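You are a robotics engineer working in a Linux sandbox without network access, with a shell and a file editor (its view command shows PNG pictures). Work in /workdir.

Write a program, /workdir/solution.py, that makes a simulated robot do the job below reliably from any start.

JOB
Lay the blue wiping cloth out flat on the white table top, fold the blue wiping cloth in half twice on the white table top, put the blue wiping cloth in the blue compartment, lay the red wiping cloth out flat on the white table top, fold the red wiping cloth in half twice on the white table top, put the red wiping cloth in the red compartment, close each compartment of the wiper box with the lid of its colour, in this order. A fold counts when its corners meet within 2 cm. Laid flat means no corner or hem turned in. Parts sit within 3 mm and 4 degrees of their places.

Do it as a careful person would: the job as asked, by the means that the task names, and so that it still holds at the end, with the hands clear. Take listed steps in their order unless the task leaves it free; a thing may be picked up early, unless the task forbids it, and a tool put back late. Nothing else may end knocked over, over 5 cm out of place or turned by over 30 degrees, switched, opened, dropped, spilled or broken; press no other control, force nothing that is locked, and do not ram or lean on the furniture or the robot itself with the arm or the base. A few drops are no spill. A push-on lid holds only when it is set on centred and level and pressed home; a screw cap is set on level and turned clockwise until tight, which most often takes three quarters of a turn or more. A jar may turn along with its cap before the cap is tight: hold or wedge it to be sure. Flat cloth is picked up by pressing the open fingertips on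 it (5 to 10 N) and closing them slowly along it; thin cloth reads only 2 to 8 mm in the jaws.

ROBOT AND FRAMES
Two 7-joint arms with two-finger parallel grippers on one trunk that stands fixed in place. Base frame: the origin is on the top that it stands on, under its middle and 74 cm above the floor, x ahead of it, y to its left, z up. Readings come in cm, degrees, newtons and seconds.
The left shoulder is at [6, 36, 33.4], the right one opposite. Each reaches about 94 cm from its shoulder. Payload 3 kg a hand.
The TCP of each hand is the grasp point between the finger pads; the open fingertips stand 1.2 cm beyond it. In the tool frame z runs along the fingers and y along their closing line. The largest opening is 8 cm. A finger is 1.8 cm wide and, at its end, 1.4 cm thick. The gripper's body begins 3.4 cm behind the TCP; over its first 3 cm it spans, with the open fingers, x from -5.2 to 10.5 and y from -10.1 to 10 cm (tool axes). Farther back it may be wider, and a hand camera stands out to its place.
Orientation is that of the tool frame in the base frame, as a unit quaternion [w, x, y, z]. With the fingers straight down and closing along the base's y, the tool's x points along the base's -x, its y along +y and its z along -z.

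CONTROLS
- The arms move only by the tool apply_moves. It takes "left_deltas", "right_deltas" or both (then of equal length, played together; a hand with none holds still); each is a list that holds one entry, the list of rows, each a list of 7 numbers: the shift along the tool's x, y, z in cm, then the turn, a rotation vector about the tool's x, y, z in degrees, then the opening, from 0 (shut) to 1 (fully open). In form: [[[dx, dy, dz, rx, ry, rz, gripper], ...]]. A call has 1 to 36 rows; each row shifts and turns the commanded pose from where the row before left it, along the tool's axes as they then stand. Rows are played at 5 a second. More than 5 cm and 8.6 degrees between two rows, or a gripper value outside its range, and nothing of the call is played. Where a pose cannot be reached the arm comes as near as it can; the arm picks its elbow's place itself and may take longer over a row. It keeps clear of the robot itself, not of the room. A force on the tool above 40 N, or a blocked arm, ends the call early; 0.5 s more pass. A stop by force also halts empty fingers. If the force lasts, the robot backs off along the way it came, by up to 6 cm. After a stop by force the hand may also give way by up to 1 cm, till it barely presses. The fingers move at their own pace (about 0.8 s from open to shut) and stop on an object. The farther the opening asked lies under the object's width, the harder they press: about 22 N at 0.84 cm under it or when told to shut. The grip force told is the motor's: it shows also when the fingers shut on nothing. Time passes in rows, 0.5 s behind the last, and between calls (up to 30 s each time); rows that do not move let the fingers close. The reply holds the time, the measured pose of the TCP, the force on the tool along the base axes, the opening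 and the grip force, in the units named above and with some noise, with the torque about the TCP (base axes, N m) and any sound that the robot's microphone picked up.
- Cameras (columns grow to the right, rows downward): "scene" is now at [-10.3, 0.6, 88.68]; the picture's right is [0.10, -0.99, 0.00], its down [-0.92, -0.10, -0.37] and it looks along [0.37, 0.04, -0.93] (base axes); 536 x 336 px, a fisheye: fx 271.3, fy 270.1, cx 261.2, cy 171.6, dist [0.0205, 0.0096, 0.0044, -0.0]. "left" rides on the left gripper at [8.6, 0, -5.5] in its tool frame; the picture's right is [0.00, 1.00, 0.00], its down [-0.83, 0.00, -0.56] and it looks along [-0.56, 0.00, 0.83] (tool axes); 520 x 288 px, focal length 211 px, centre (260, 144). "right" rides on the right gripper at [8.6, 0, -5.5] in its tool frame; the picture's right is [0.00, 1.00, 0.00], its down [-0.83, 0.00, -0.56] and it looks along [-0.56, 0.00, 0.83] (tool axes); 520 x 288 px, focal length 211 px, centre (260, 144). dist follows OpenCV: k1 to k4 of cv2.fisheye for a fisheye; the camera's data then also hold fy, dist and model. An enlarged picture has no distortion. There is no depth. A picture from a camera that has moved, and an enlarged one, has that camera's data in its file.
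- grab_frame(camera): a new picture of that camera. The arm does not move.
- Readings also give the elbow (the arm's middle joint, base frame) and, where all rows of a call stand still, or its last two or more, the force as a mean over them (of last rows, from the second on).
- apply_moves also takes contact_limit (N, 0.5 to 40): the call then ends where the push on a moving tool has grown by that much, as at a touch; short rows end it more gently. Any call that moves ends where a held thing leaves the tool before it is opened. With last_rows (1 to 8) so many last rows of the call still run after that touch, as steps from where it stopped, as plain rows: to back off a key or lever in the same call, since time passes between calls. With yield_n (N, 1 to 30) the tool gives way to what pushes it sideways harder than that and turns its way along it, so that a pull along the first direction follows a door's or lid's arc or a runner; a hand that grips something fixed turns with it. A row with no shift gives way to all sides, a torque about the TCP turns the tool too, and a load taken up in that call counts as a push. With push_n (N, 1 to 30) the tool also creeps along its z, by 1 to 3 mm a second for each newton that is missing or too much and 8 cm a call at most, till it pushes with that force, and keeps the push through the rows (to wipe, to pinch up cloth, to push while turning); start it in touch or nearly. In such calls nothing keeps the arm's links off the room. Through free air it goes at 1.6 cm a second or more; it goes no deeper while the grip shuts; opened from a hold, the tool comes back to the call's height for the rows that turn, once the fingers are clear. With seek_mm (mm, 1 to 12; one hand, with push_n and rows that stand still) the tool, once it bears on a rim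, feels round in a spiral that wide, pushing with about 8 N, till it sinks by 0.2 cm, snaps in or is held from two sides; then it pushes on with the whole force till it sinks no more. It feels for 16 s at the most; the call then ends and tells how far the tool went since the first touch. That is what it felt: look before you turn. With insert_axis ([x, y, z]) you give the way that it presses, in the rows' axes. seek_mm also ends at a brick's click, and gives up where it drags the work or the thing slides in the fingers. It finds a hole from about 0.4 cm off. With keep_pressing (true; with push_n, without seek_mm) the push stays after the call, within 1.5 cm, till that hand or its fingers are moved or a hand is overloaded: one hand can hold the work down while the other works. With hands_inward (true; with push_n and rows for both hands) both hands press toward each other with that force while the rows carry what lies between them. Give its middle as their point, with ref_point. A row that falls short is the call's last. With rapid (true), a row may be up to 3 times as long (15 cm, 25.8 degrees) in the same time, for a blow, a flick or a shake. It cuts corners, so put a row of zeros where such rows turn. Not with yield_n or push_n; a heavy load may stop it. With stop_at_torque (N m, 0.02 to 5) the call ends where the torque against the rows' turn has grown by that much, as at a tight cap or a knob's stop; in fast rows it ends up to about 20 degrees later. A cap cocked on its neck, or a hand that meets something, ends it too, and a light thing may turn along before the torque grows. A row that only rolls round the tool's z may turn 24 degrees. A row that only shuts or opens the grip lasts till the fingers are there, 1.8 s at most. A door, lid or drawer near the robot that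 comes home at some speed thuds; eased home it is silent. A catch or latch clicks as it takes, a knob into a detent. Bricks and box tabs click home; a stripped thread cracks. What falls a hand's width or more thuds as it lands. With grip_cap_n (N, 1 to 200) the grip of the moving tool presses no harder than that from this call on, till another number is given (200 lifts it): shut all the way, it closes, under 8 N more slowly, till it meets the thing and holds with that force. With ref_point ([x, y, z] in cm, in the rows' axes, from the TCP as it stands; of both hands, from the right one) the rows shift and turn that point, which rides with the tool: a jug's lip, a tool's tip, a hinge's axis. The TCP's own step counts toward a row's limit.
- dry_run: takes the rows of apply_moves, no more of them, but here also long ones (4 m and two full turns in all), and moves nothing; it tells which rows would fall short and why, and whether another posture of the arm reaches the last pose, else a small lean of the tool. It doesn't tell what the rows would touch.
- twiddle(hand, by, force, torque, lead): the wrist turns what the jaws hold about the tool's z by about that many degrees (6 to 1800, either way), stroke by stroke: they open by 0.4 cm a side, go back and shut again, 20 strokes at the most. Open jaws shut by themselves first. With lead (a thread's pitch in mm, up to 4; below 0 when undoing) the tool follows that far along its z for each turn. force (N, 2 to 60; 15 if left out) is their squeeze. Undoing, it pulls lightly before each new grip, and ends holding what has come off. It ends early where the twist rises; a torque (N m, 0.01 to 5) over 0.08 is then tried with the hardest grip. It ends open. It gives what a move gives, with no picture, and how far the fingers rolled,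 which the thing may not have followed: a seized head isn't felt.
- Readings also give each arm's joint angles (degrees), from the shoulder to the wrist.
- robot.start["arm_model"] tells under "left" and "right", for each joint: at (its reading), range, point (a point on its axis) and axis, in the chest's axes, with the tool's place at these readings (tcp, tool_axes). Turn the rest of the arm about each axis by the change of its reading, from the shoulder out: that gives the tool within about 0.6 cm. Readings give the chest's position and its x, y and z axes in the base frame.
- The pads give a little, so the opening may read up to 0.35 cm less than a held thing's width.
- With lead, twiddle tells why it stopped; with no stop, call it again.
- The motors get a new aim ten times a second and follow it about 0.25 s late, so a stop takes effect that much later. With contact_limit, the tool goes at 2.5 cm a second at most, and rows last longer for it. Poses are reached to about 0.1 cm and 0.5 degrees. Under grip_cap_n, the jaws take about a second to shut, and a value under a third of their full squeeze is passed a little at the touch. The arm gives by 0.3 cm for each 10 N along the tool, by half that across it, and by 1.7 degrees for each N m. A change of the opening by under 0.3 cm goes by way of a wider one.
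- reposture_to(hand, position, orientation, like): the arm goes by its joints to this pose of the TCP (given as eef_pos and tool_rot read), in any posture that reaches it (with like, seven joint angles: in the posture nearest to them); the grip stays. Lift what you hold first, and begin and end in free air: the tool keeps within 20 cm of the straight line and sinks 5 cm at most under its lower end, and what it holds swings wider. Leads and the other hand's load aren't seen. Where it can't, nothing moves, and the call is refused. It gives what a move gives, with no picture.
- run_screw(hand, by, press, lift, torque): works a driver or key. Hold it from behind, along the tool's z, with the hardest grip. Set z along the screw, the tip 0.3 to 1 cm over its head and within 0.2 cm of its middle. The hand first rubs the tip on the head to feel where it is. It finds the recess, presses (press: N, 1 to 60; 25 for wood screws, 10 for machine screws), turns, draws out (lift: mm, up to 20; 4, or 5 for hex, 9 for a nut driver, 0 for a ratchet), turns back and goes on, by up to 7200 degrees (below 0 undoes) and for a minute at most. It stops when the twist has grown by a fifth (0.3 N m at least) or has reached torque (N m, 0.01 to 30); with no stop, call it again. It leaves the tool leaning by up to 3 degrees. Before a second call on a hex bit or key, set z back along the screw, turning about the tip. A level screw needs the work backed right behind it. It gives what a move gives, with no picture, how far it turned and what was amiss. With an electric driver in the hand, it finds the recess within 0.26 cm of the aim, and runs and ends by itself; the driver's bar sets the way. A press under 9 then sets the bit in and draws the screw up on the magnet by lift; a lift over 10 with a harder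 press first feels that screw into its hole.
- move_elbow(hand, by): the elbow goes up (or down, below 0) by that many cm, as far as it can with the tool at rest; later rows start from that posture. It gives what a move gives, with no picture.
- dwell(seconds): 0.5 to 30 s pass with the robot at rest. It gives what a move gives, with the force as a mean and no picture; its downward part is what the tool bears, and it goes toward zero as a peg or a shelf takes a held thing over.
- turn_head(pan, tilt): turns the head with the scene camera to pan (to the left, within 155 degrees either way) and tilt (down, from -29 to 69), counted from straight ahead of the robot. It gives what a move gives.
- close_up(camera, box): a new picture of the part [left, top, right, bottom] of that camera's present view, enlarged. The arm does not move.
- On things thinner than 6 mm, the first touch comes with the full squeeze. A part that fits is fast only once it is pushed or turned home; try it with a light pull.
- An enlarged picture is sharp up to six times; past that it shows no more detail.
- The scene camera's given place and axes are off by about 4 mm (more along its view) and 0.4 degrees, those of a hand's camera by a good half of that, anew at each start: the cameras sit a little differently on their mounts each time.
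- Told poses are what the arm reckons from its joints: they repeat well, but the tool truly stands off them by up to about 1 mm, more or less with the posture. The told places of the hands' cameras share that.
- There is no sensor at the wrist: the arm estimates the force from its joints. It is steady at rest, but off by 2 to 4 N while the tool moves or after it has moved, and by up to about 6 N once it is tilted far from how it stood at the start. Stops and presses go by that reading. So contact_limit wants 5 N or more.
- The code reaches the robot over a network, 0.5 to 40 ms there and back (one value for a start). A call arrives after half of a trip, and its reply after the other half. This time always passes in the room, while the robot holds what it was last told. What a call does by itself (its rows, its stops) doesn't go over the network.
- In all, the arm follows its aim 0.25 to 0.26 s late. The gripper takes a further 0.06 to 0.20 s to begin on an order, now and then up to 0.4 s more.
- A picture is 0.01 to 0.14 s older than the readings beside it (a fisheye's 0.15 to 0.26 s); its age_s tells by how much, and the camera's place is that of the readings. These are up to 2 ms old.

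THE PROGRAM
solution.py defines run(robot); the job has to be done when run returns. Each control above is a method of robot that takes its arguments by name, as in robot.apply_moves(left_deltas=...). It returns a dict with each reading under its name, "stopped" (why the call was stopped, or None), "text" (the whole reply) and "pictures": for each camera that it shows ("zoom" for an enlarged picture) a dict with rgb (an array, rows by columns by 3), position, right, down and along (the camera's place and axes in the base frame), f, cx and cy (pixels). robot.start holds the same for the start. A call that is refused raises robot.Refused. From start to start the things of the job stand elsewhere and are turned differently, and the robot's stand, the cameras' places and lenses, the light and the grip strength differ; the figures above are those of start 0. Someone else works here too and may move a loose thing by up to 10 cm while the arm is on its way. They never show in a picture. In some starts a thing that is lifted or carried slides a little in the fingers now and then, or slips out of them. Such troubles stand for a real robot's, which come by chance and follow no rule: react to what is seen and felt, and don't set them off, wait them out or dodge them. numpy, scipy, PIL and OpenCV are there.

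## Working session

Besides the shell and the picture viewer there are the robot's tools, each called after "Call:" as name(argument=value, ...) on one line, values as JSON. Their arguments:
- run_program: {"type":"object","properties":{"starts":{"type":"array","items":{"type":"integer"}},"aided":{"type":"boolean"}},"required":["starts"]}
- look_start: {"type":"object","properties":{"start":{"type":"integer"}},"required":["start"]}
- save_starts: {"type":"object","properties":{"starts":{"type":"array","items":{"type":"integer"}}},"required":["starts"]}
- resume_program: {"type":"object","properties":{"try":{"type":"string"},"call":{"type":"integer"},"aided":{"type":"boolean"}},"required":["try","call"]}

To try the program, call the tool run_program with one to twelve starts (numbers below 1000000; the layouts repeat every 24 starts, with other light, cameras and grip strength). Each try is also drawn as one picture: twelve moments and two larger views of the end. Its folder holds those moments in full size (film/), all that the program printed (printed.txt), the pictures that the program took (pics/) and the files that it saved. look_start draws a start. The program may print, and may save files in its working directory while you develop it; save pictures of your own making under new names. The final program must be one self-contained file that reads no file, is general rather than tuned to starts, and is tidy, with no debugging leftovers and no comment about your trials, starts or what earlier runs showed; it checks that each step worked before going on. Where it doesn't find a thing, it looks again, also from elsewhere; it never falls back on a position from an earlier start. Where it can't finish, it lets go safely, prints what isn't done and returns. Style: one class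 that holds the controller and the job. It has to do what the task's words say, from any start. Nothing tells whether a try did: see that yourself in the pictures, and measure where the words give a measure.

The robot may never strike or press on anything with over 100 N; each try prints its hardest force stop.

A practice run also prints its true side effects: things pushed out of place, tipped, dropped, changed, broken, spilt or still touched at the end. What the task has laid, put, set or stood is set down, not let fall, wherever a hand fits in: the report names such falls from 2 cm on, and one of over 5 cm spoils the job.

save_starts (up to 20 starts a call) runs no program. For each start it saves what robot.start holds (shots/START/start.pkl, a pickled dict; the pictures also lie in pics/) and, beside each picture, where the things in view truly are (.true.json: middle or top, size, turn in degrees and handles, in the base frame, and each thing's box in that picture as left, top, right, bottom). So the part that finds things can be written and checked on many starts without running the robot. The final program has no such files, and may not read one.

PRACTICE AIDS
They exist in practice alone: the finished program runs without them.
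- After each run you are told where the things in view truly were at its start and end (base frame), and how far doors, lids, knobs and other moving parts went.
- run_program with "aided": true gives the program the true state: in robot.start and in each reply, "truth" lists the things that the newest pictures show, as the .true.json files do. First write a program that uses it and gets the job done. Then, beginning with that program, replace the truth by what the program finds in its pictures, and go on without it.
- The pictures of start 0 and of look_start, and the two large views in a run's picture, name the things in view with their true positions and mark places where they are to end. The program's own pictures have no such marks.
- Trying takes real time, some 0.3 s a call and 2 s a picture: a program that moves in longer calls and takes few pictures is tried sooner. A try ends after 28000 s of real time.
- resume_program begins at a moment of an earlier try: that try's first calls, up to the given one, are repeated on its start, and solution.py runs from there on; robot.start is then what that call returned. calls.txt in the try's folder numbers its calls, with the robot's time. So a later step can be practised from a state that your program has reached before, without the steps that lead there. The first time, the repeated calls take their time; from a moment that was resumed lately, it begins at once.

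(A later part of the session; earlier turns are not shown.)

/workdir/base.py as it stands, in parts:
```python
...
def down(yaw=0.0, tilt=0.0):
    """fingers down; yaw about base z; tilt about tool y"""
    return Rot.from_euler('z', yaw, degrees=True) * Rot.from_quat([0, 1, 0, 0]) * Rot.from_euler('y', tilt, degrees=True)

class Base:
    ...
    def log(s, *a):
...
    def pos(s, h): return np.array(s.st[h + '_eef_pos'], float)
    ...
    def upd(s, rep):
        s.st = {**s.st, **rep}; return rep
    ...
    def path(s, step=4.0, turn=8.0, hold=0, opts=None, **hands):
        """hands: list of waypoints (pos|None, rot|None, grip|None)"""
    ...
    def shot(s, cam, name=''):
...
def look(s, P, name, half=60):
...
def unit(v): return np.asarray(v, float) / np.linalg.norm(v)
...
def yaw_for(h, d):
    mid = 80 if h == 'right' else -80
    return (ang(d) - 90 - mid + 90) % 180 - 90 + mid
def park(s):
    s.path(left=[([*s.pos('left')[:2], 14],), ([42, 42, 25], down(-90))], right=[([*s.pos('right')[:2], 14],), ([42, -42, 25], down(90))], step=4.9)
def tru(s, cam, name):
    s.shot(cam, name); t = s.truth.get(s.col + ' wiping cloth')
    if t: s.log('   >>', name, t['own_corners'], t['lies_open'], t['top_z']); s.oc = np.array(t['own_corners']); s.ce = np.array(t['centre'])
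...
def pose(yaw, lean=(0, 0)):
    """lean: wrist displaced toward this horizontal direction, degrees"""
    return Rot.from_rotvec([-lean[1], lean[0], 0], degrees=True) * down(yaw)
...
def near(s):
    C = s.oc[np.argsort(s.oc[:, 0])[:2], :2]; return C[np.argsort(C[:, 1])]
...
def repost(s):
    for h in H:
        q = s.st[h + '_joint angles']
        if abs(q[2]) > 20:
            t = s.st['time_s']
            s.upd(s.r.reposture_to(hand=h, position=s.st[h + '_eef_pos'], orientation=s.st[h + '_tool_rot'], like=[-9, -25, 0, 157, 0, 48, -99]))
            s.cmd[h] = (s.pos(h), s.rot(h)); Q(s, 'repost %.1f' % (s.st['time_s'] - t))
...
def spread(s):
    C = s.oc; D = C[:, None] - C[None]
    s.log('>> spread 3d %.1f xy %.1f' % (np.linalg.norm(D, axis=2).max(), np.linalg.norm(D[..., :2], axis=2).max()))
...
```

View /workdir/view/a.png

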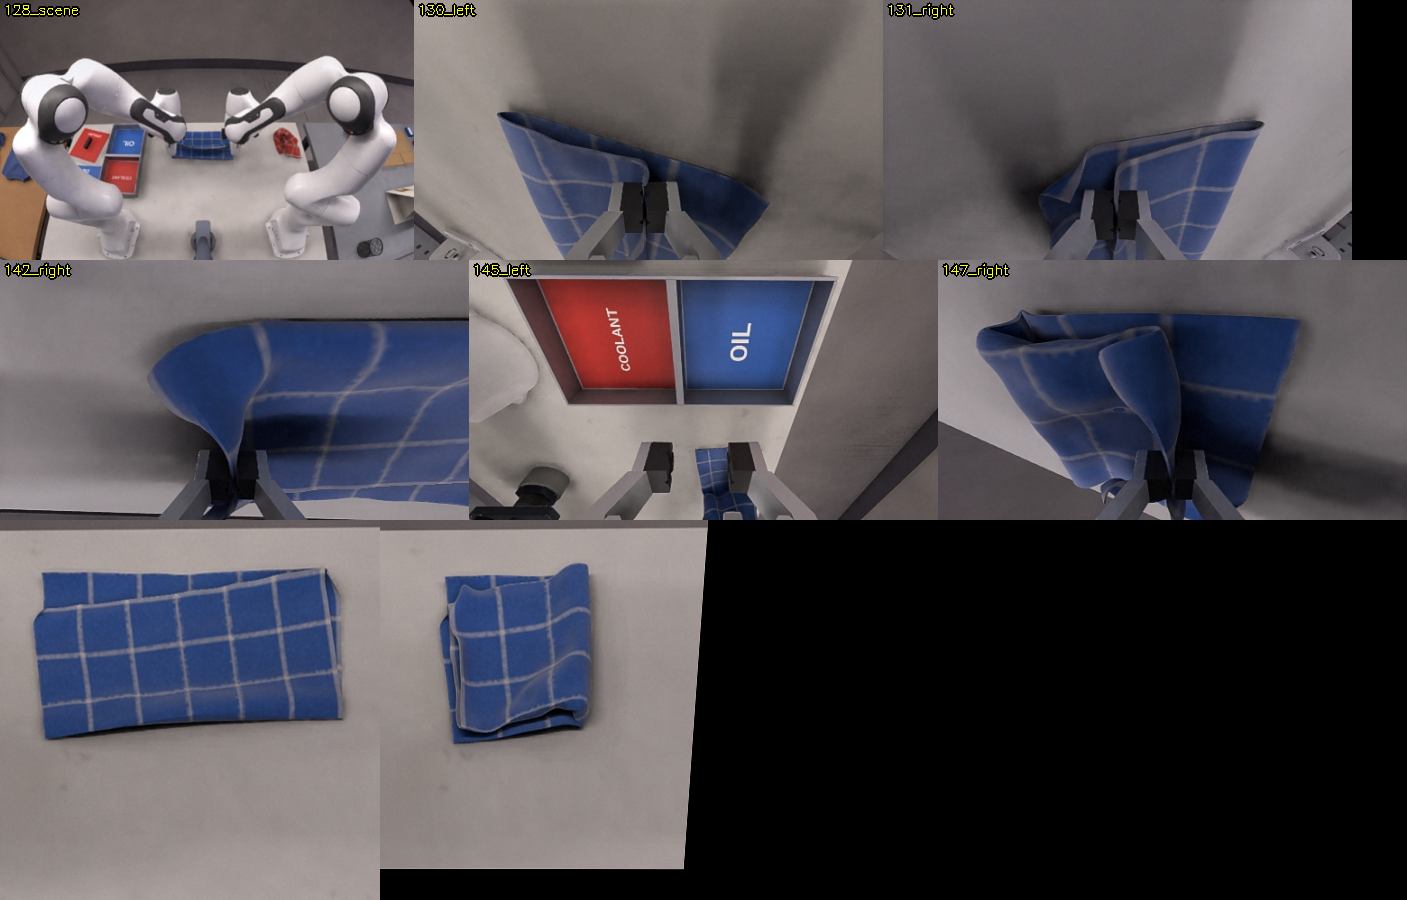

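```bash
cd /workdir && ls -la && cat base.py && echo ------- && cat exp.py && ls tools runs* 2>/dev/null
```

```text
total 60
drwxr-xr-x  8 agent agent  4096 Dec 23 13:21 .
drwxr-xr-x 22 root  root   4096 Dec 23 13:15 ..
-rw-r--r--  1 agent agent 10774 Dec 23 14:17 base.py
-rw-r--r--  1 agent agent   211 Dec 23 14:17 exp.py
drwxr-xr-x  2 agent agent  4096 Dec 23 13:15 pics
drwxr-xr-x 19 agent agent  4096 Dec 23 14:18 runs
drwxr-xr-x 26 agent agent  4096 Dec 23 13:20 shots
-rw-r--r--  1 agent agent 10985 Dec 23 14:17 solution.py
drwxr-xr-x  3 agent agent  4096 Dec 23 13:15 start0
drwxr-xr-x  2 agent agent  4096 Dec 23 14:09 tools
drwxr-xr-x  2 agent agent  4096 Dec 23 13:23 view
import time, json, pickle
import numpy as np, cv2
from scipy.spatial.transform import Rotation as Rot, Slerp

def down(yaw=0.0, tilt=0.0):
    """fingers down; yaw about base z; tilt about tool y"""
    return Rot.from_euler('z', yaw, degrees=True) * Rot.from_quat([0, 1, 0, 0]) * Rot.from_euler('y', tilt, degrees=True)

class Base:
    def __init__(s, robot):
        s.r = robot; s.st = robot.start
        s.grip = {h: min(1.0, s.st[h + '_gripper_width'] / 8) if s.st[h + '_grip_force'] < 3 else 0.0 for h in ('left', 'right')}
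        s.cmd = {h: (s.pos(h), s.rot(h)) for h in s.grip}; s.t0 = time.time(); s.n = 0; s.lf = open('log.txt', 'w')
    def log(s, *a):
        print('[%.1f | %.0f]' % (s.st['time_s'], time.time() - s.t0), *a, file=s.lf, flush=True)
    def pos(s, h): return np.array(s.st[h + '_eef_pos'], float)
    def rot(s, h):
        w, x, y, z = s.st[h + '_tool_rot']; return Rot.from_quat([x, y, z, w])
    def upd(s, rep):
        s.st = {**s.st, **rep}; return rep
    def rows(s, h, poses):
        p, R = s.cmd[h]; out = []
        for q, Q, g in poses:
            out.append([*map(float, R.inv().apply(q - p)), *map(float, (R.inv() * Q).as_rotvec(degrees=True)), float(g)])
            p, R = q, Q
        return out
    def path(s, step=4.0, turn=8.0, hold=0, opts=None, **hands):
        """hands: list of waypoints (pos|None, rot|None, grip|None)"""
        cur = {h: (*s.cmd[h], s.grip[h]) for h in hands}
        seq = {h: [] for h in hands}
        for k in range(max(len(v) for v in hands.values())):
            nxt = {}
            for h, v in hands.items():
                w = v[k] if k < len(v) else (None, None, None)
                w = tuple(w) + (None,) * (3 - len(w))
                nxt[h] = tuple(c if x is None else x for x, c in zip(w, cur[h]))
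            n = max(max(np.linalg.norm(np.array(nxt[h][0]) - cur[h][0]) / step, np.degrees((cur[h][1].inv() * nxt[h][1]).magnitude()) / turn) for h in hands)
            n = max(1, int(np.ceil(n)))
            for h in hands:
                rv = (cur[h][1].inv() * nxt[h][1]).as_rotvec()
                for i in range(1, n + 1):
                    seq[h].append((cur[h][0] + (np.array(nxt[h][0]) - cur[h][0]) * i / n, cur[h][1] * Rot.from_rotvec(rv * i / n), nxt[h][2]))
                cur[h] = seq[h][-1]
        for h in hands: seq[h] += [seq[h][-1]] * hold
        N = len(next(iter(seq.values())))
        for a in range(0, N, 36):
            rep = s.upd(s.r.apply_moves(**{h + '_deltas': [s.rows(h, seq[h][a:a + 36])] for h in hands}, **(opts or {})))
            for h in hands:
                s.grip[h] = seq[h][min(N, a + 36) - 1][2]
                s.cmd[h] = (s.pos(h), s.rot(h)) if rep['stopped'] else seq[h][min(N, a + 36) - 1][:2]
            if rep['stopped']:
                s.log('>> stopped', rep['stopped'])
                if not (opts or {}).get('contact_limit') and 'force on' not in rep['stopped']: raise RuntimeError(rep['stopped'])
                break
        for h in hands:
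            if np.linalg.norm(s.pos(h) - cur[h][0]) > 1.5 and not opts: raise RuntimeError(rep['text'])
            s.log(h, 'at', s.pos(h), 'err', np.round(s.pos(h) - cur[h][0], 2), 'rot err %.1f' % np.degrees((s.rot(h).inv() * cur[h][1]).magnitude()), 'F', s.st[h + '_wrist_force'], 'w', s.st[h + '_gripper_width'], s.st[h + '_grip_force'])
        return rep
    def keep(s, name, rep):
        s.n += 1
        pickle.dump(rep, open('%02d_%s.pkl' % (s.n, name), 'wb'))
        s.truth = {t['name']: t for t in rep.get('truth', [])} if isinstance(rep.get('truth'), list) else rep.get('truth')
        return rep
    def shot(s, cam, name=''):
        rep = s.keep(name + '_' + cam, s.upd(s.r.grab_frame(camera=cam))); return rep['pictures'][cam]
    def zoom(s, cam, box, name=''):
        rep = s.keep(name + '_zoom', s.upd(s.r.close_up(camera=cam, box=[int(b) for b in box]))); return rep['pictures']['zoom']

def project(c, P):
    d = np.asarray(P, float) - c['position']
    x, y, z = d @ c['right'], d @ c['down'], d @ c['along']
    if c.get('model') == 'fisheye':
        r = np.hypot(x, y) + 1e-9; t = np.arctan2(r, z); k = c['dist']
        td = t * (1 + k[0] * t**2 + k[1] * t**4 + k[2] * t**6 + k[3] * t**8)
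        return np.stack([c['cx'] + c['f'] * td * x / r, c['cy'] + c['fy'] * td * y / r], -1)
    return np.stack([c['cx'] + c['f'] * x / z, c['cy'] + c.get('fy', c['f']) * y / z], -1)

def wrap(a): return (a + 180) % 360 - 180
def look(s, P, name, half=60):
    c = s.scene
    u, v = project(c, P)
    u = np.clip(u, half, 536 - half); v = np.clip(v, half, 336 - half)
    z = s.zoom('scene', [u - half, v - half, u + half, v + half], name)
    for k in ('blue', 'red'):
        t = s.truth.get(k + ' wiping cloth')
        if t and k == s.col: s.log('   >>', name, t['own_corners'], t['lies_open'], t['top_z']); s.oc = np.array(t['own_corners']); s.ce = np.array(t['centre'])
    return z

def unit(v): return np.asarray(v, float) / np.linalg.norm(v)
def ang(d): return np.degrees(np.arctan2(d[1], d[0]))
def yaw_for(h, d):
    mid = 80 if h == 'right' else -80
    return (ang(d) - 90 - mid + 90) % 180 - 90 + mid
def park(s):
    s.path(left=[([*s.pos('left')[:2], 14],), ([42, 42, 25], down(-90))], right=[([*s.pos('right')[:2], 14],), ([42, -42, 25], down(90))], step=4.9)
def tru(s, cam, name):
    s.shot(cam, name); t = s.truth.get(s.col + ' wiping cloth')
    if t: s.log('   >>', name, t['own_corners'], t['lies_open'], t['top_z']); s.oc = np.array(t['own_corners']); s.ce = np.array(t['centre'])
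def pinch(s, g, force=6, **hands):
    s.path(**{h: [([*p, 12], down(y), g), ([*p, 1.7],)] for h, (p, y) in hands.items()}, step=4.9)
    s.path(**{h: [(None,)] for h in hands}, hold=1, opts=dict(push_n=force))
    s.path(**{h: [(None, None, 0)] for h in hands}, opts=dict(push_n=force))
def pose(yaw, lean=(0, 0)):
    """lean: wrist displaced toward this horizontal direction, degrees"""
    return Rot.from_rotvec([-lean[1], lean[0], 0], degrees=True) * down(yaw)
def hem(s, a, b, bites, side=1.3, g=0.4):
    """pinch hem from corner a (right) to b (left)"""
    e = unit(b - a); n = np.array([e[1], -e[0]])
    if n @ (s.ce[:2] - a) < 0: n = -n
    pr = a + e * side + n * (bites[0] - g * 4); pl = b - e * side + n * (bites[1] - g * 4)
    pinch(s, g, right=(pr, yaw_for('right', n)), left=(pl, yaw_for('left', n)))
    return pr, pl, e, n
def two(s, pts, W, yc=1, **k):
    s.path(**{h: [([p[0], yc + sg * W, p[1]], pose(-90 * sg, (p[2], 0)), p[3] if len(p) > 3 else None) for p in pts] for h, sg in (('right', -1), ('left', 1))}, **k)
def near(s):
    C = s.oc[np.argsort(s.oc[:, 0])[:2], :2]; return C[np.argsort(C[:, 1])]
H = ('right', 'left')
def pinch2(s, g, nr=1, force=7, **hands):
    s.path(**{h: [([*p, max(4, min(12, s.pos(h)[2]))], down(y), g), ([*p, 1.7],)] for h, (p, y) in hands.items()}, step=4.9)
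    s.path(**{h: [([*p, 1.2],)] for h, (p, y) in hands.items()}, step=0.3)
    s.path(**{h: [([*p, s.pos(h)[2] - 0.03 * force],)] for h, (p, y) in hands.items()})
    s.log('>>> press', [(s.pos(h)[2].item(), s.st[h + '_wrist_force'][2]) for h in hands])
    t = s.st['time_s']
    s.path(**{h: [(None, None, g * (1 - k / nr)) for k in range(1, nr + 1)] for h in hands}, opts=dict(grip_cap_n=s.cap))
    t = s.st['time_s'] - t
    s.path(**{h: [(s.pos(h) + [0, 0, 2],)] for h in hands})
    s.shot('right'); C = np.array(s.truth[s.col + ' wiping cloth']['own_corners'])
    s.log('>>> t %.1f' % t, [(s.st[h + '_gripper_width'], s.st[h + '_grip_force'], np.round(min(C - s.pos(h), key=np.linalg.norm), 1).tolist()) for h in hands])
    return all(s.st[h + '_gripper_width'] > 0.08 for h in hands)
def hem2(s, gap, bite, nr, side=1.3, pick=None):
    for k in range(4):
        a, b = (pick or near)(s)
        e = unit(b - a); n = np.array([e[1], -e[0]])
        if n @ (s.ce[:2] - a) < 0: n = -n
        pr = a + e * side + n * (bite - gap / 2); pl = b - e * side + n * (bite - gap / 2)
        s.log('>>>', (gap, bite, nr, side))
        if pinch2(s, gap / 8, nr, right=(pr, yaw_for('right', n)), left=(pl, yaw_for('left', n))): return pr, pl, e, n
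        s.path(**{h: [([*p, 1.9],), (None, None, 0.2), ([*(p - 3 * n), 1.9],), ([*(p - 3 * n), 5],)] for h, p in zip(H, (pr, pl))}, step=2)
        tru(s, 'right', 'retry')
    raise RuntimeError('no pinch')
def Q(s, name): s.log('>> q', name, np.round(s.st['right_joint angles']).astype(int), np.round(s.st['left_joint angles']).astype(int))
def repost(s):
    for h in H:
        q = s.st[h + '_joint angles']
        if abs(q[2]) > 20:
            t = s.st['time_s']
            s.upd(s.r.reposture_to(hand=h, position=s.st[h + '_eef_pos'], orientation=s.st[h + '_tool_rot'], like=[-9, -25, 0, 157, 0, 48, -99]))
            s.cmd[h] = (s.pos(h), s.rot(h)); Q(s, 'repost %.1f' % (s.st['time_s'] - t))
LAY = [(28.5, 31), (26, 26), (21, 20), (14.8, 13), (8.8, 7.5), (3.6, 3.7), (1.1, 2), (1.1, 0)]
def spread(s):
    C = s.oc; D = C[:, None] - C[None]
    s.log('>> spread 3d %.1f xy %.1f' % (np.linalg.norm(D, axis=2).max(), np.linalg.norm(D[..., :2], axis=2).max()))
def fold1(s, short=3.7, peak=11):
    pr, pl, e, n = hem2(s, 4, 3, 1, 1.5)
    P = dict(zip(H, (pr, pl)))
    s.path(**{h: [([*(P[h] + n * 5), 7],), ([*(P[h] + n * 12), peak], pose(yaw_for(h, n), 10 * n))] for h in H}, step=2.5)
    tru(s, 'scene', 'mid')
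    F = s.oc[np.argsort(s.oc[:, 0])[2:], :2]; F = F[np.argsort(F[:, 1])]; m = F.mean(0) + 0.6 * n; W = np.linalg.norm(pr - pl) / 2
    T = {'right': m - e * W - n * short, 'left': m + e * W - n * short}
    s.path(**{h: [([*(T[h] - n * d), z], pose(yaw_for(h, n), 20 * n)) for d, z in ((5, 7.5), (2, 4), (0, 2.6))] for h in H}, step=2)
    tru(s, 'left', 'down'); s.shot('right')
    s.path(**{h: [([*(T[h] + n * 0.5), 2.6], None, 0.35), ([*(T[h] + n * 3), 2.0], pose(yaw_for(h, n), 5 * n)), ([*(T[h] + n * 7), 1.8], pose(yaw_for(h, n)))] for h in H}, step=1.2)
    park(s); look(s, [42, 0, 0], 'fold1', 55)
def fold2(s, short=3.7, peak=11, gap=4, bite=3, off=7):
    C = s.oc[np.argsort(s.oc[:, 1]), :2]; a, b = C[:2].mean(0), C[2:].mean(0)
    n = unit(b - a); e = np.array([-n[1], n[0]])
    p = a + e * off + n * (bite - gap / 2 - 0.3); yaw = ang(n) - 90
    pinch2(s, gap / 8, right=(p, yaw))
    s.path(right=[([*(p + n * 5), 7],), ([*(p + n * 12), peak], pose(yaw, 10 * n))], step=2.5)
    tru(s, 'left', 'mid')
    b = s.oc[np.argsort(s.oc[:, 1]), :2][2:].mean(0); T = b + e * off - n * (short - 0.3)
    s.path(right=[([*(T - n * d), z], pose(yaw, 20 * n)) for d, z in ((5, 8), (2, 4.5), (0, 3.1))], step=2)
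    tru(s, 'right', 'down')
    s.path(right=[([*(T + n * 0.5), 3.1], None, 0.35), ([*(T + n * 3), 2.5], pose(yaw, 5 * n)), ([*(T + n * 7), 2.3], pose(yaw))], step=1.2)
    park(s); look(s, [46, 5, 0], 'fold2', 45); spread(s)
-------

def run(robot):
    s = Base(robot); s.col = 'blue'; s.cap = 200
    s.scene = s.shot('scene'); look(s, [42, 0, 0], 'start', 55)
    s.upd(robot.dwell(seconds=0.5)); repost(s)
    fold1(s); repost(s); fold2(s)
runs:
003_start0
004_start0
004_start1
004_start12
004_start6
005_start6
006_start6
007_start6
008_start6
009_start6
010_start6
011_start6
012_start6
013_start6
014_start6
015_start6
016_start6

tools:
kin.py
last.sh
m.py
overview.py
rect.py
rl.py
```

```bash
cd /workdir && for f in tools/*.py tools/*.sh; do echo "=== $f"; cat $f; done; nproc; free -g
```

```text
=== tools/kin.py
import pickle, numpy as np
from scipy.spatial.transform import Rotation as Rot
from scipy.optimize import least_squares
M=pickle.load(open('/workdir/shots/0/start.pkl','rb'))['arm_model']
def down(yaw=0.0, tilt=0.0):
    return Rot.from_euler('z', yaw, degrees=True) * Rot.from_quat([0, 1, 0, 0]) * Rot.from_euler('y', tilt, degrees=True)
def fk(h,q):
    m=M[h]; R=np.eye(3); t=np.zeros(3); pts=[]
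    for a,p,ax,qq in zip(m['at'],m['point'],m['axis'],q):
        pts.append(R@p+t+[0,0,33.4])
        Q=Rot.from_rotvec(np.array(ax)*np.radians(qq-a)).as_matrix()
        t=R@(p-Q@p)+t; R=R@Q
    return R@m['tcp']+t+[0,0,33.4], R@np.array(m['tool_axes']).T, np.array(pts)
def ik(h,p,R):
    m=M[h]; lo,hi=np.array(m['range']).T; lo=lo.copy(); hi=hi.copy(); lo[6]=-400; hi[6]=400
    sg=1 if h=='right' else -1
    az=np.degrees(np.arctan2(p[1]+36*sg,p[0]-6))
    x=R.apply([0,1,0]); yaw=np.degrees(np.arctan2(x[1],x[0]))-90
    q7=(sg*(az-yaw)+45+180)%360-180-45
    def f(q):
        a,B,_=fk(h,q)
        return np.r_[a-p,Rot.from_matrix(B@R.as_matrix().T).as_rotvec(degrees=True),0.003*q[2]]
    r=least_squares(f,[sg*az,10,0,135,0,40,q7],bounds=(lo,hi))
    return r.x,np.abs(r.fun[:6]).max(),fk(h,r.x)[2]
if __name__=='__main__':
    np.set_printoptions(precision=0,suppress=True)
    for z in (1.5,7,15,30,48):
        for r in (18,23,28,33,38,76,80):
            print(z,r,end=': ')
            for t in ((0,15,25,35) if r<50 else (0,-15)):
                q,e,P=ik('right',np.array([6+r,-36,z]),down(0,t))
                print('t%d'%t,q[[1,2,3,5]],'x%.0f'%P[2][0],'X' if e>.1 else '',end=' | ')
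            print()
=== tools/m.py
#!/usr/bin/env python3
# montage: m.py out cols height files...
import sys, cv2, numpy as np, os
out, cols, H = sys.argv[1], int(sys.argv[2]), int(sys.argv[3])
ims=[]
for f in sys.argv[4:]:
    im=cv2.imread(f); s=H/im.shape[0]
    im=cv2.resize(im,(int(im.shape[1]*s),H),interpolation=cv2.INTER_AREA if s<1 else cv2.INTER_CUBIC)
    n=os.path.basename(f)[:-4]
    cv2.putText(im,n,(3,14),0,0.45,(0,0,0),3); cv2.putText(im,n,(3,14),0,0.45,(0,255,255),1); ims.append(im)
rows=[np.hstack(ims[i:i+cols]) for i in range(0,len(ims),cols)]
W=max(r.shape[1] for r in rows)
cv2.imwrite('/workdir/view/'+out+'.png',np.vstack([np.pad(r,((0,0),(0,W-r.shape[1]),(0,0))) for r in rows]))
=== tools/overview.py
import pickle, json, numpy as np, cv2
ims=[]
for s in range(24):
    d=pickle.load(open(f'shots/{s}/start.pkl','rb'))
    t=json.load(open(f'shots/{s}/pics/000_scene.true.json'))
    print('==',s,d['head pan, tilt'],d['pictures']['scene']['position'],d['left_eef_pos'],d['right_eef_pos'], d['chest position'], d['arm_model']['left']['point'][0])
    for th in t['things']:
        print('   ',th['name'],{k:v for k,v in th.items() if k in('centre','top','size','yaw','lies_open','top_z')})
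    im=d['pictures']['scene']['rgb'].copy()
    cv2.putText(im,str(s),(5,25),0,0.9,(255,255,0),2)
    ims.append(im)
for k in range(2):
    g=np.vstack([np.hstack(ims[k*12+r*3:k*12+r*3+3]) for r in range(4)])
    cv2.imwrite(f'view/ov{k}.png',g[:,:,::-1])
=== tools/rect.py
import sys; sys.path.insert(0,'/workdir')
from base import *
def load(f):
    c=json.load(open(f[:-4]+'.json')); c={k:(np.array(v) if isinstance(v,list) else v) for k,v in c.items()}
    c['rgb']=cv2.imread(f)[:,:,::-1].copy(); return c
def rect(c,cx,cy,half,res,z=0.2):
    g=(np.arange(int(2*half*res))+.5)/res-half
    X,Y=np.meshgrid(cx-g,cy-g,indexing='ij')
    uv=project(c,np.stack([X,Y,np.full_like(X,z)],-1)).astype(np.float32)
    return cv2.remap(c['rgb'],uv[...,0],uv[...,1],cv2.INTER_CUBIC)
if __name__=='__main__':
    a=rect(load('/workdir/runs/007_start6/pics/047_zoom.png'),40,0,20,20)
    b=rect(load('/workdir/runs/004_start6/pics/017_zoom.png'),43,-3,20,20)
    for im in (a,b):
        for k in range(0,800,100): im[k,:12]=0; im[:12,k]=0
    cv2.imwrite('/workdir/view/a.png',np.hstack([a,b])[:,:,::-1])
=== tools/rl.py
import sys,glob,os,re; sys.path.insert(0,'/workdir/tools')
from rect import *
d=max(glob.glob('/workdir/runs/*'),key=os.path.getmtime); print(d)
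for l in open(d+'/log.txt'):
    if '>>' in l and 'repost' not in l: print(re.sub(r'^\[[^]]*\] +','',l).rstrip().replace(', ',','))
n=int(sys.argv[1])
ims=[rect(load(f),43,0,19,10) for f in sorted(glob.glob(d+'/pics/*zoom.png'))[-n:]]
cv2.imwrite('/workdir/view/a.png',np.hstack(ims)[:,:,::-1])
=== tools/last.sh
cd /workdir; d=$(ls -td runs/* | head -1); echo $d; grep -E "${3:-.}" $d/log.txt; tools/m.py a ${1:-4} ${2:-250} $(ls $d/pics/*.png | grep -v 000_ | tail -n +${4:-3})
2
               total        used        free      shared  buff/cache   available
Mem:               3           0           3           0           0           3
Swap:              0           0           0
```

```bash
cd /workdir && cat shots/0/pics/000_scene.true.json | head -150; cat runs/016_start6/log.txt | grep '>>'; cat runs/016_start6/calls.txt | tail -50; ls runs/016_start6 runs/016_start6/pics
```

```text
{"time_s": 0.0, "things": [{"name": "blue wiping cloth", "centre": [46.9, -17.3, 1.9], "corners": [[37.0, -20.7, 0.6], [54.9, -27.2, 0.1], [57.8, -15.1, 1.0], [42.6, -9.3, 1.6]], "top_z": 5.8, "own_corners": [[46.6, -18.5, 0.1], [41.3, -10.6, 3.7], [46.6, -20.6, 1.6], [55.2, -24.3, 0.1]], "lies_open": 0.28, "box": [302, 101, 348, 148]}, {"name": "white table top", "top": [19.5, 11.0, 0.0], "size": [128.0, 83.0], "yaw": 90.0}, {"name": "blue compartment", "top": [48.3, 39.0, 0.4], "size": [18.4, 18.4], "yaw": 90.0}, {"name": "red wiping cloth", "centre": [22.7, -24.1, 1.6], "corners": [[12.3, -24.8, 0.1], [25.6, -34.0, 1.6], [32.9, -14.7, 0.9], [20.4, -12.2, 2.6]], "top_z": 5.1, "own_corners": [[20.0, -35.4, 0.1], [25.0, -26.3, 0.1], [32.9, -14.7, 0.9], [12.3, -24.8, 0.1]], "lies_open": 0.31, "box": [308, 157, 375, 216]}, {"name": "red compartment", "top": [28.7, 39.0, 0.4], "size": [18.4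, 18.4], "yaw": 90.0}, {"name": "blue lid", "centre": [23.8, 61.9, 1.8], "size": [19.0, 19.0, 3.6], "yaw": -89.0, "tilt": 0, "foot_top_z": [0.0, 3.6], "box": [100, 136, 141, 157]}, {"name": "red lid", "centre": [47.1, 64.1, 1.8], "size": [19.0, 19.0, 3.6], "yaw": 87.0, "tilt": 0, "foot_top_z": [0.0, 3.6], "box": [101, 89, 154, 134]}, {"name": "wiper box", "centre": [38.5, 39.0, 2.5], "size": [19.2, 38.8, 5.0], "yaw": 90.0, "tilt": 0, "foot_top_z": [0.0, 5.0], "box": [139, 83, 210, 182]}]}[147.5 | 2]    >> start [[28.2, -14.7, 0.1], [55.9, -12.9, 1.4], [57.3, 14.7, 1.1], [28.3, 14.1, 0.1]] 1.0 1.4
[148.5 | 3] >>> (4, 3, 1, 1.5)
[154.5 | 11] >>> press [(1.38, 20.7), (1.38, 4.7)]
[156.4 | 19] >>> t 1.1 [(0.23, 39.6, [-0.1, -1.3, -1.4]), (0.19, 40.0, [-0.0, 1.1, -1.2])]
[158.3 | 27]    >> mid [[40.9, -14.6, 9.8], [54.1, -12.8, 1.4], [55.6, 14.8, 1.1], [41.2, 13.7, 9.9]] 0.59 11.2
[160.6 | 36]    >> down [[51.1, -13.3, 1.4], [53.6, -12.6, 1.4], [57.1, 14.9, 1.1], [51.5, 15.0, 1.6]] 0.53 2.9
[165.6 | 48]    >> fold1 [[57.0, -12.8, 1.2], [56.1, -13.0, 1.7], [56.8, 15.2, 1.1], [52.8, 15.2, 1.3]] 0.53 1.7
[167.1 | 50] >> q repost 1.5 [-10 -26   0 158   0  48 -99] [ -23  -26   14  158    8   48 -106]
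[172.0 | 59] >>> press [(1.44, 4.6)]
[174.8 | 69] >>> t 1.5 [(0.43, 40.0, [6.2, -1.7, 0.8])]
[176.7 | 77]    >> mid [[55.3, -0.9, 12.0], [55.1, -2.6, 10.3], [56.4, 13.0, 1.1], [52.4, 12.6, 1.3]] 0.32 12.0
[178.8 | 86]    >> down [[53.9, 11.3, 3.8], [51.9, 5.1, 3.9], [56.4, 13.0, 1.0], [52.4, 12.6, 1.3]] 0.27 4.3
[184.7 | 98]    >> fold2 [[54.1, 12.8, 0.3], [54.5, 11.5, 0.4], [56.5, 13.0, 1.0], [52.4, 12.7, 1.2]] 0.27 3.4
[184.7 | 98] >> spread 3d 4.1 xy 4.1
72 116.9 s apply_moves
73 117.6 s apply_moves
74 123.1 s apply_moves
75 123.8 s apply_moves
76 123.8 s grab_frame
77 127.4 s apply_moves
78 131.7 s apply_moves
79 131.7 s grab_frame
80 131.8 s grab_frame
81 133.5 s apply_moves
82 136.9 s apply_moves
83 136.9 s close_up
84 137.9 s dwell
85 139.4 s reposture_to
86 139.4 s grab_frame
87 141.9 s apply_moves
88 144.6 s apply_moves
89 147.5 s apply_moves
90 147.5 s close_up
91 147.5 s grab_frame
92 147.5 s close_up
93 148.5 s dwell
94 152.9 s apply_moves
95 153.8 s apply_moves
96 154.5 s apply_moves
97 155.6 s apply_moves
98 156.4 s apply_moves
99 156.4 s grab_frame
100 158.3 s apply_moves
101 158.3 s grab_frame
102 160.6 s apply_moves
103 160.6 s grab_frame
104 160.6 s grab_frame
105 162.7 s apply_moves
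106 165.6 s apply_moves
107 165.6 s close_up
108 167.1 s reposture_to
109 170.4 s apply_moves
110 171.3 s apply_moves
111 172.0 s apply_moves
112 173.5 s apply_moves
113 174.8 s apply_moves
114 174.8 s grab_frame
115 176.7 s apply_moves
116 176.7 s grab_frame
117 178.8 s apply_moves
118 178.8 s grab_frame
119 180.9 s apply_moves
120 184.7 s apply_moves
121 184.7 s close_up
runs/016_start6:
01__scene.pkl
02_start_zoom.pkl
03__right.pkl
04_mid_scene.pkl
05_down_left.pkl
06__right.pkl
07_fold1_zoom.pkl
08__right.pkl
09_mid_left.pkl
10_down_right.pkl
11_fold2_zoom.pkl
calls.txt
film
film.png
log.txt
pics
printed.txt
solution.py

runs/016_start6/pics:
116_zoom.json
116_zoom.png
117_scene.json
117_scene.png
118_zoom.json
118_zoom.png
126_right.json
126_right.png
128_scene.json
128_scene.png
130_left.json
130_left.png
131_right.json
131_right.png
134_zoom.json
134_zoom.png
142_right.json
142_right.png
145_left.json
145_left.png
147_right.json
147_right.png
150_zoom.json
150_zoom.png
```

View /workdir/start0/pics/000_scene.png

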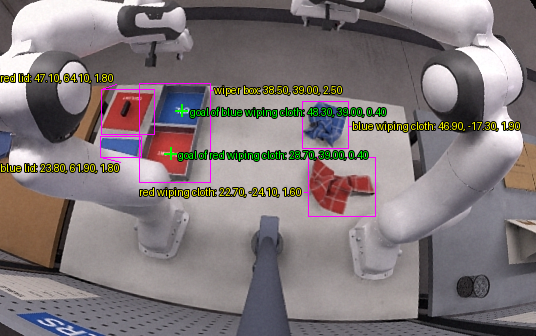

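```bash
cd /workdir && tools/m.py a 3 330 runs/016_start6/pics/{118_zoom,128_scene,130_left,131_right,134_zoom,142_right,145_left,147_right,150_zoom}.png
```

```text
(no output)
```

View /workdir/view/a.png

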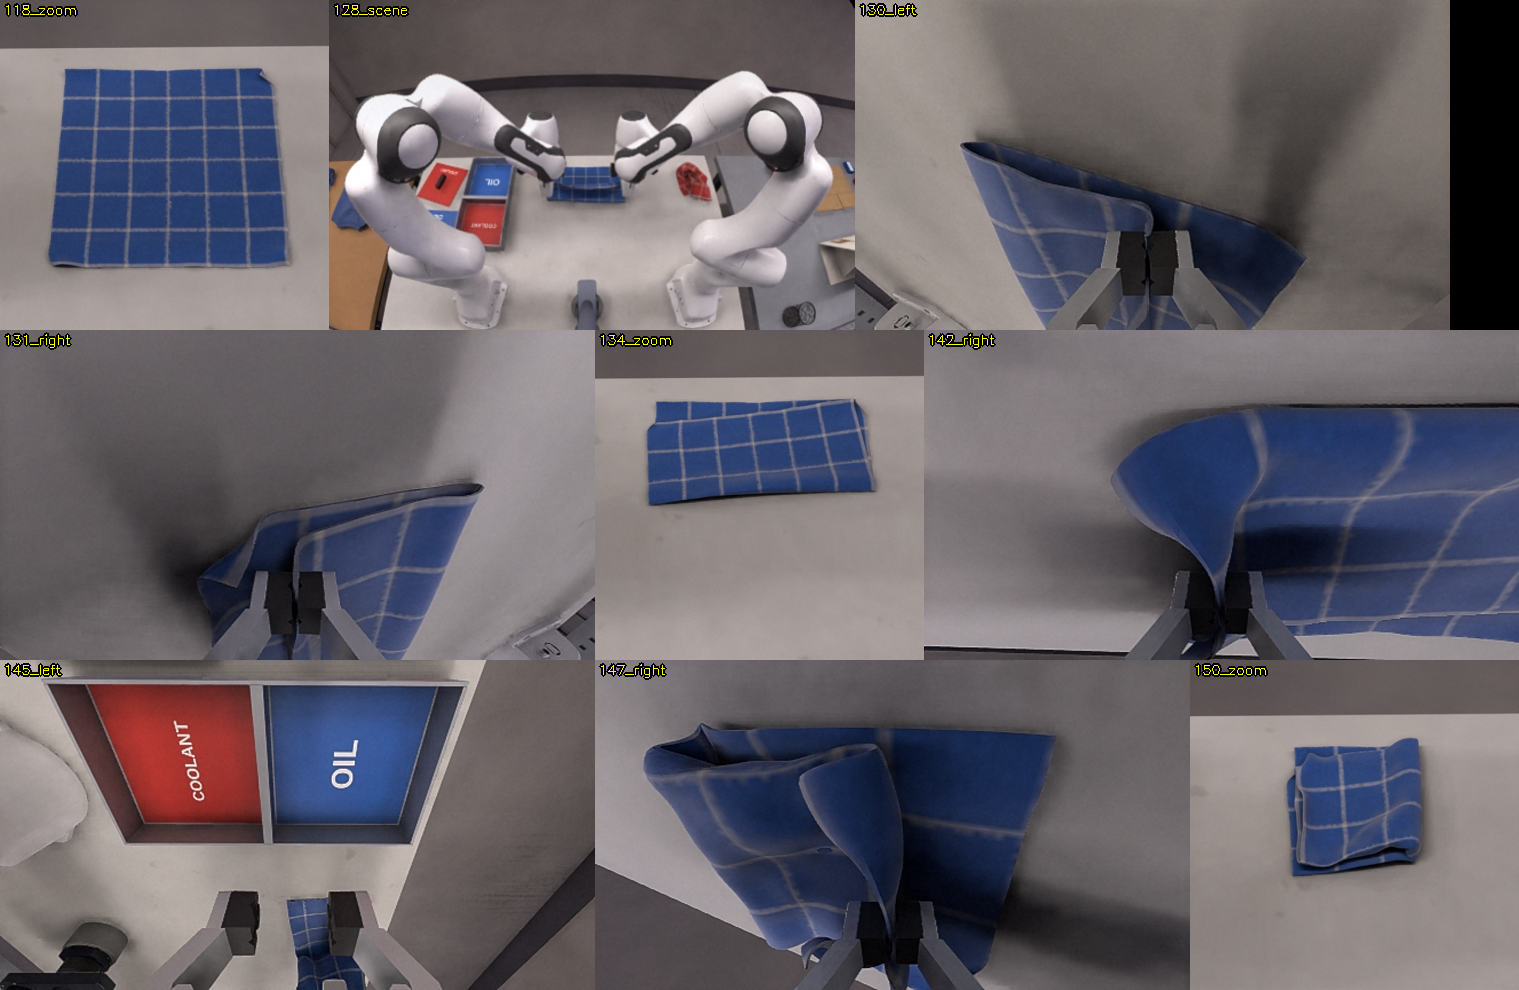

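```bash
cd /workdir && cat > exp.py <<'EOF'

def pair(s, c, n, W, pts, yaws, out=0, **k):
    """both hands W either side of the line through c along n; pts (along, z, lean[, grip])"""
    e = np.array([-n[1], n[0]])
    sg = {h: np.sign((s.pos(h)[:2] - (s.pos('left')[:2] + s.pos('right')[:2]) / 2) @ e) for h in H}
    s.path(**{h: [([*(c + n * p[0] + e * sg[h] * W), p[1]], pose(yaws[h], n * p[2] + e * sg[h] * out), p[3] if len(p) > 3 else None) for p in pts] for h in H}, **k)
def pinch3(s, g, force=7, zc=1.2, **hands):
    s.path(**{h: [([*p, 8], R, g), ([*p, zc + 0.6],)] for h, (p, R) in hands.items()}, step=4.9)
    s.path(**{h: [([*p, zc],)] for h, (p, y) in hands.items()}, step=0.3)
    s.path(**{h: [([*p, s.pos(h)[2] - 0.03 * force],)] for h, (p, y) in hands.items()})
    s.log('>>> press', [(s.pos(h)[2].item(), s.st[h + '_wrist_force'][2]) for h in hands])
    s.path(**{h: [(None, None, 0)] for h in hands})
    s.path(**{h: [(s.pos(h) + [0, 0, 1.5],)] for h in hands})
    s.log('>>> w', [s.st[h + '_gripper_width'] for h in hands])
def run(robot):
    s = Base(robot); s.col = 'blue'; s.cap = 200
    s.scene = s.shot('scene'); look(s, [42, 0, 0], 'start', 55)
    s.upd(robot.dwell(seconds=0.5)); repost(s)
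    a, b = near(s); e = unit(b - a); n = np.array([e[1], -e[0]]); c = s.ce[:2]
    s.log('>> centre', s.ce)
    pinch3(s, 0.5, right=(c - 13.3 * e, down(yaw_for('right', n))), left=(c + 13.3 * e, down(yaw_for('left', n))))
    s.shot('right')
    X = np.array([1., 0]); Y = {'right': 90, 'left': -90}
    pair(s, np.array([52, 0.]), X, 13.25, [(-12, 12, 0), (-20, 17, 10)], Y, step=2.5, hold=2)
    tru(s, 'right', 'hang'); look(s, [36, 0, 5], 'hang', 70)
    pair(s, np.array([52, 0.]), X, 13.25, [(-17, 13.3, 15), (-12, 10.3, 20), (-7, 6.3, 25), (-4, 3.8, 25), (-2, 2.6, 25), (0, 2.6, 25)], Y, step=2)
    tru(s, 'right', 'down')
    pair(s, np.array([52, 0.]), X, 13.25, [(0.5, 2.6, 25, 0.35), (3, 2.4, 10), (7, 2.3, 0)], Y, step=1.5)
    tru(s, 'right', 'wiped')
    park(s); look(s, [45, 0, 0], 'fold1', 55); repost(s)
    c = s.ce[:2]; s.log('>> centre', s.ce)
    pinch3(s, 0.5, zc=1.35, right=(c - 6 * X, pose(0, (-10, 0))), left=(c + 6 * X, pose(-179, (10, 0))))
    s.shot('right')
    n = np.array([0, 1.]); Y = {'right': 0, 'left': -179}; T = np.array([c[0], 12.])
    pair(s, T, n, 5.95, [(-14, 12, 0), (-20, 17, 10)], Y, 10, step=2.5, hold=2)
    tru(s, 'right', 'hang')
    pair(s, T, n, 5.95, [(-17, 13.3, 15), (-12, 10.3, 20), (-7, 6.3, 25), (-4, 4, 25), (-2, 2.9, 25), (0, 2.9, 25)], Y, 10, step=2)
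    tru(s, 'right', 'down')
    pair(s, T, n, 5.95, [(0.5, 2.9, 25, 0.4), (3, 2.8, 10), (7, 2.8, 0)], Y, 10, step=1.5)
    tru(s, 'right', 'wiped')
    park(s); look(s, [45, 5, 0], 'fold2', 45); spread(s)
EOF
cat base.py exp.py > solution.py
```

```text
(no output)
```

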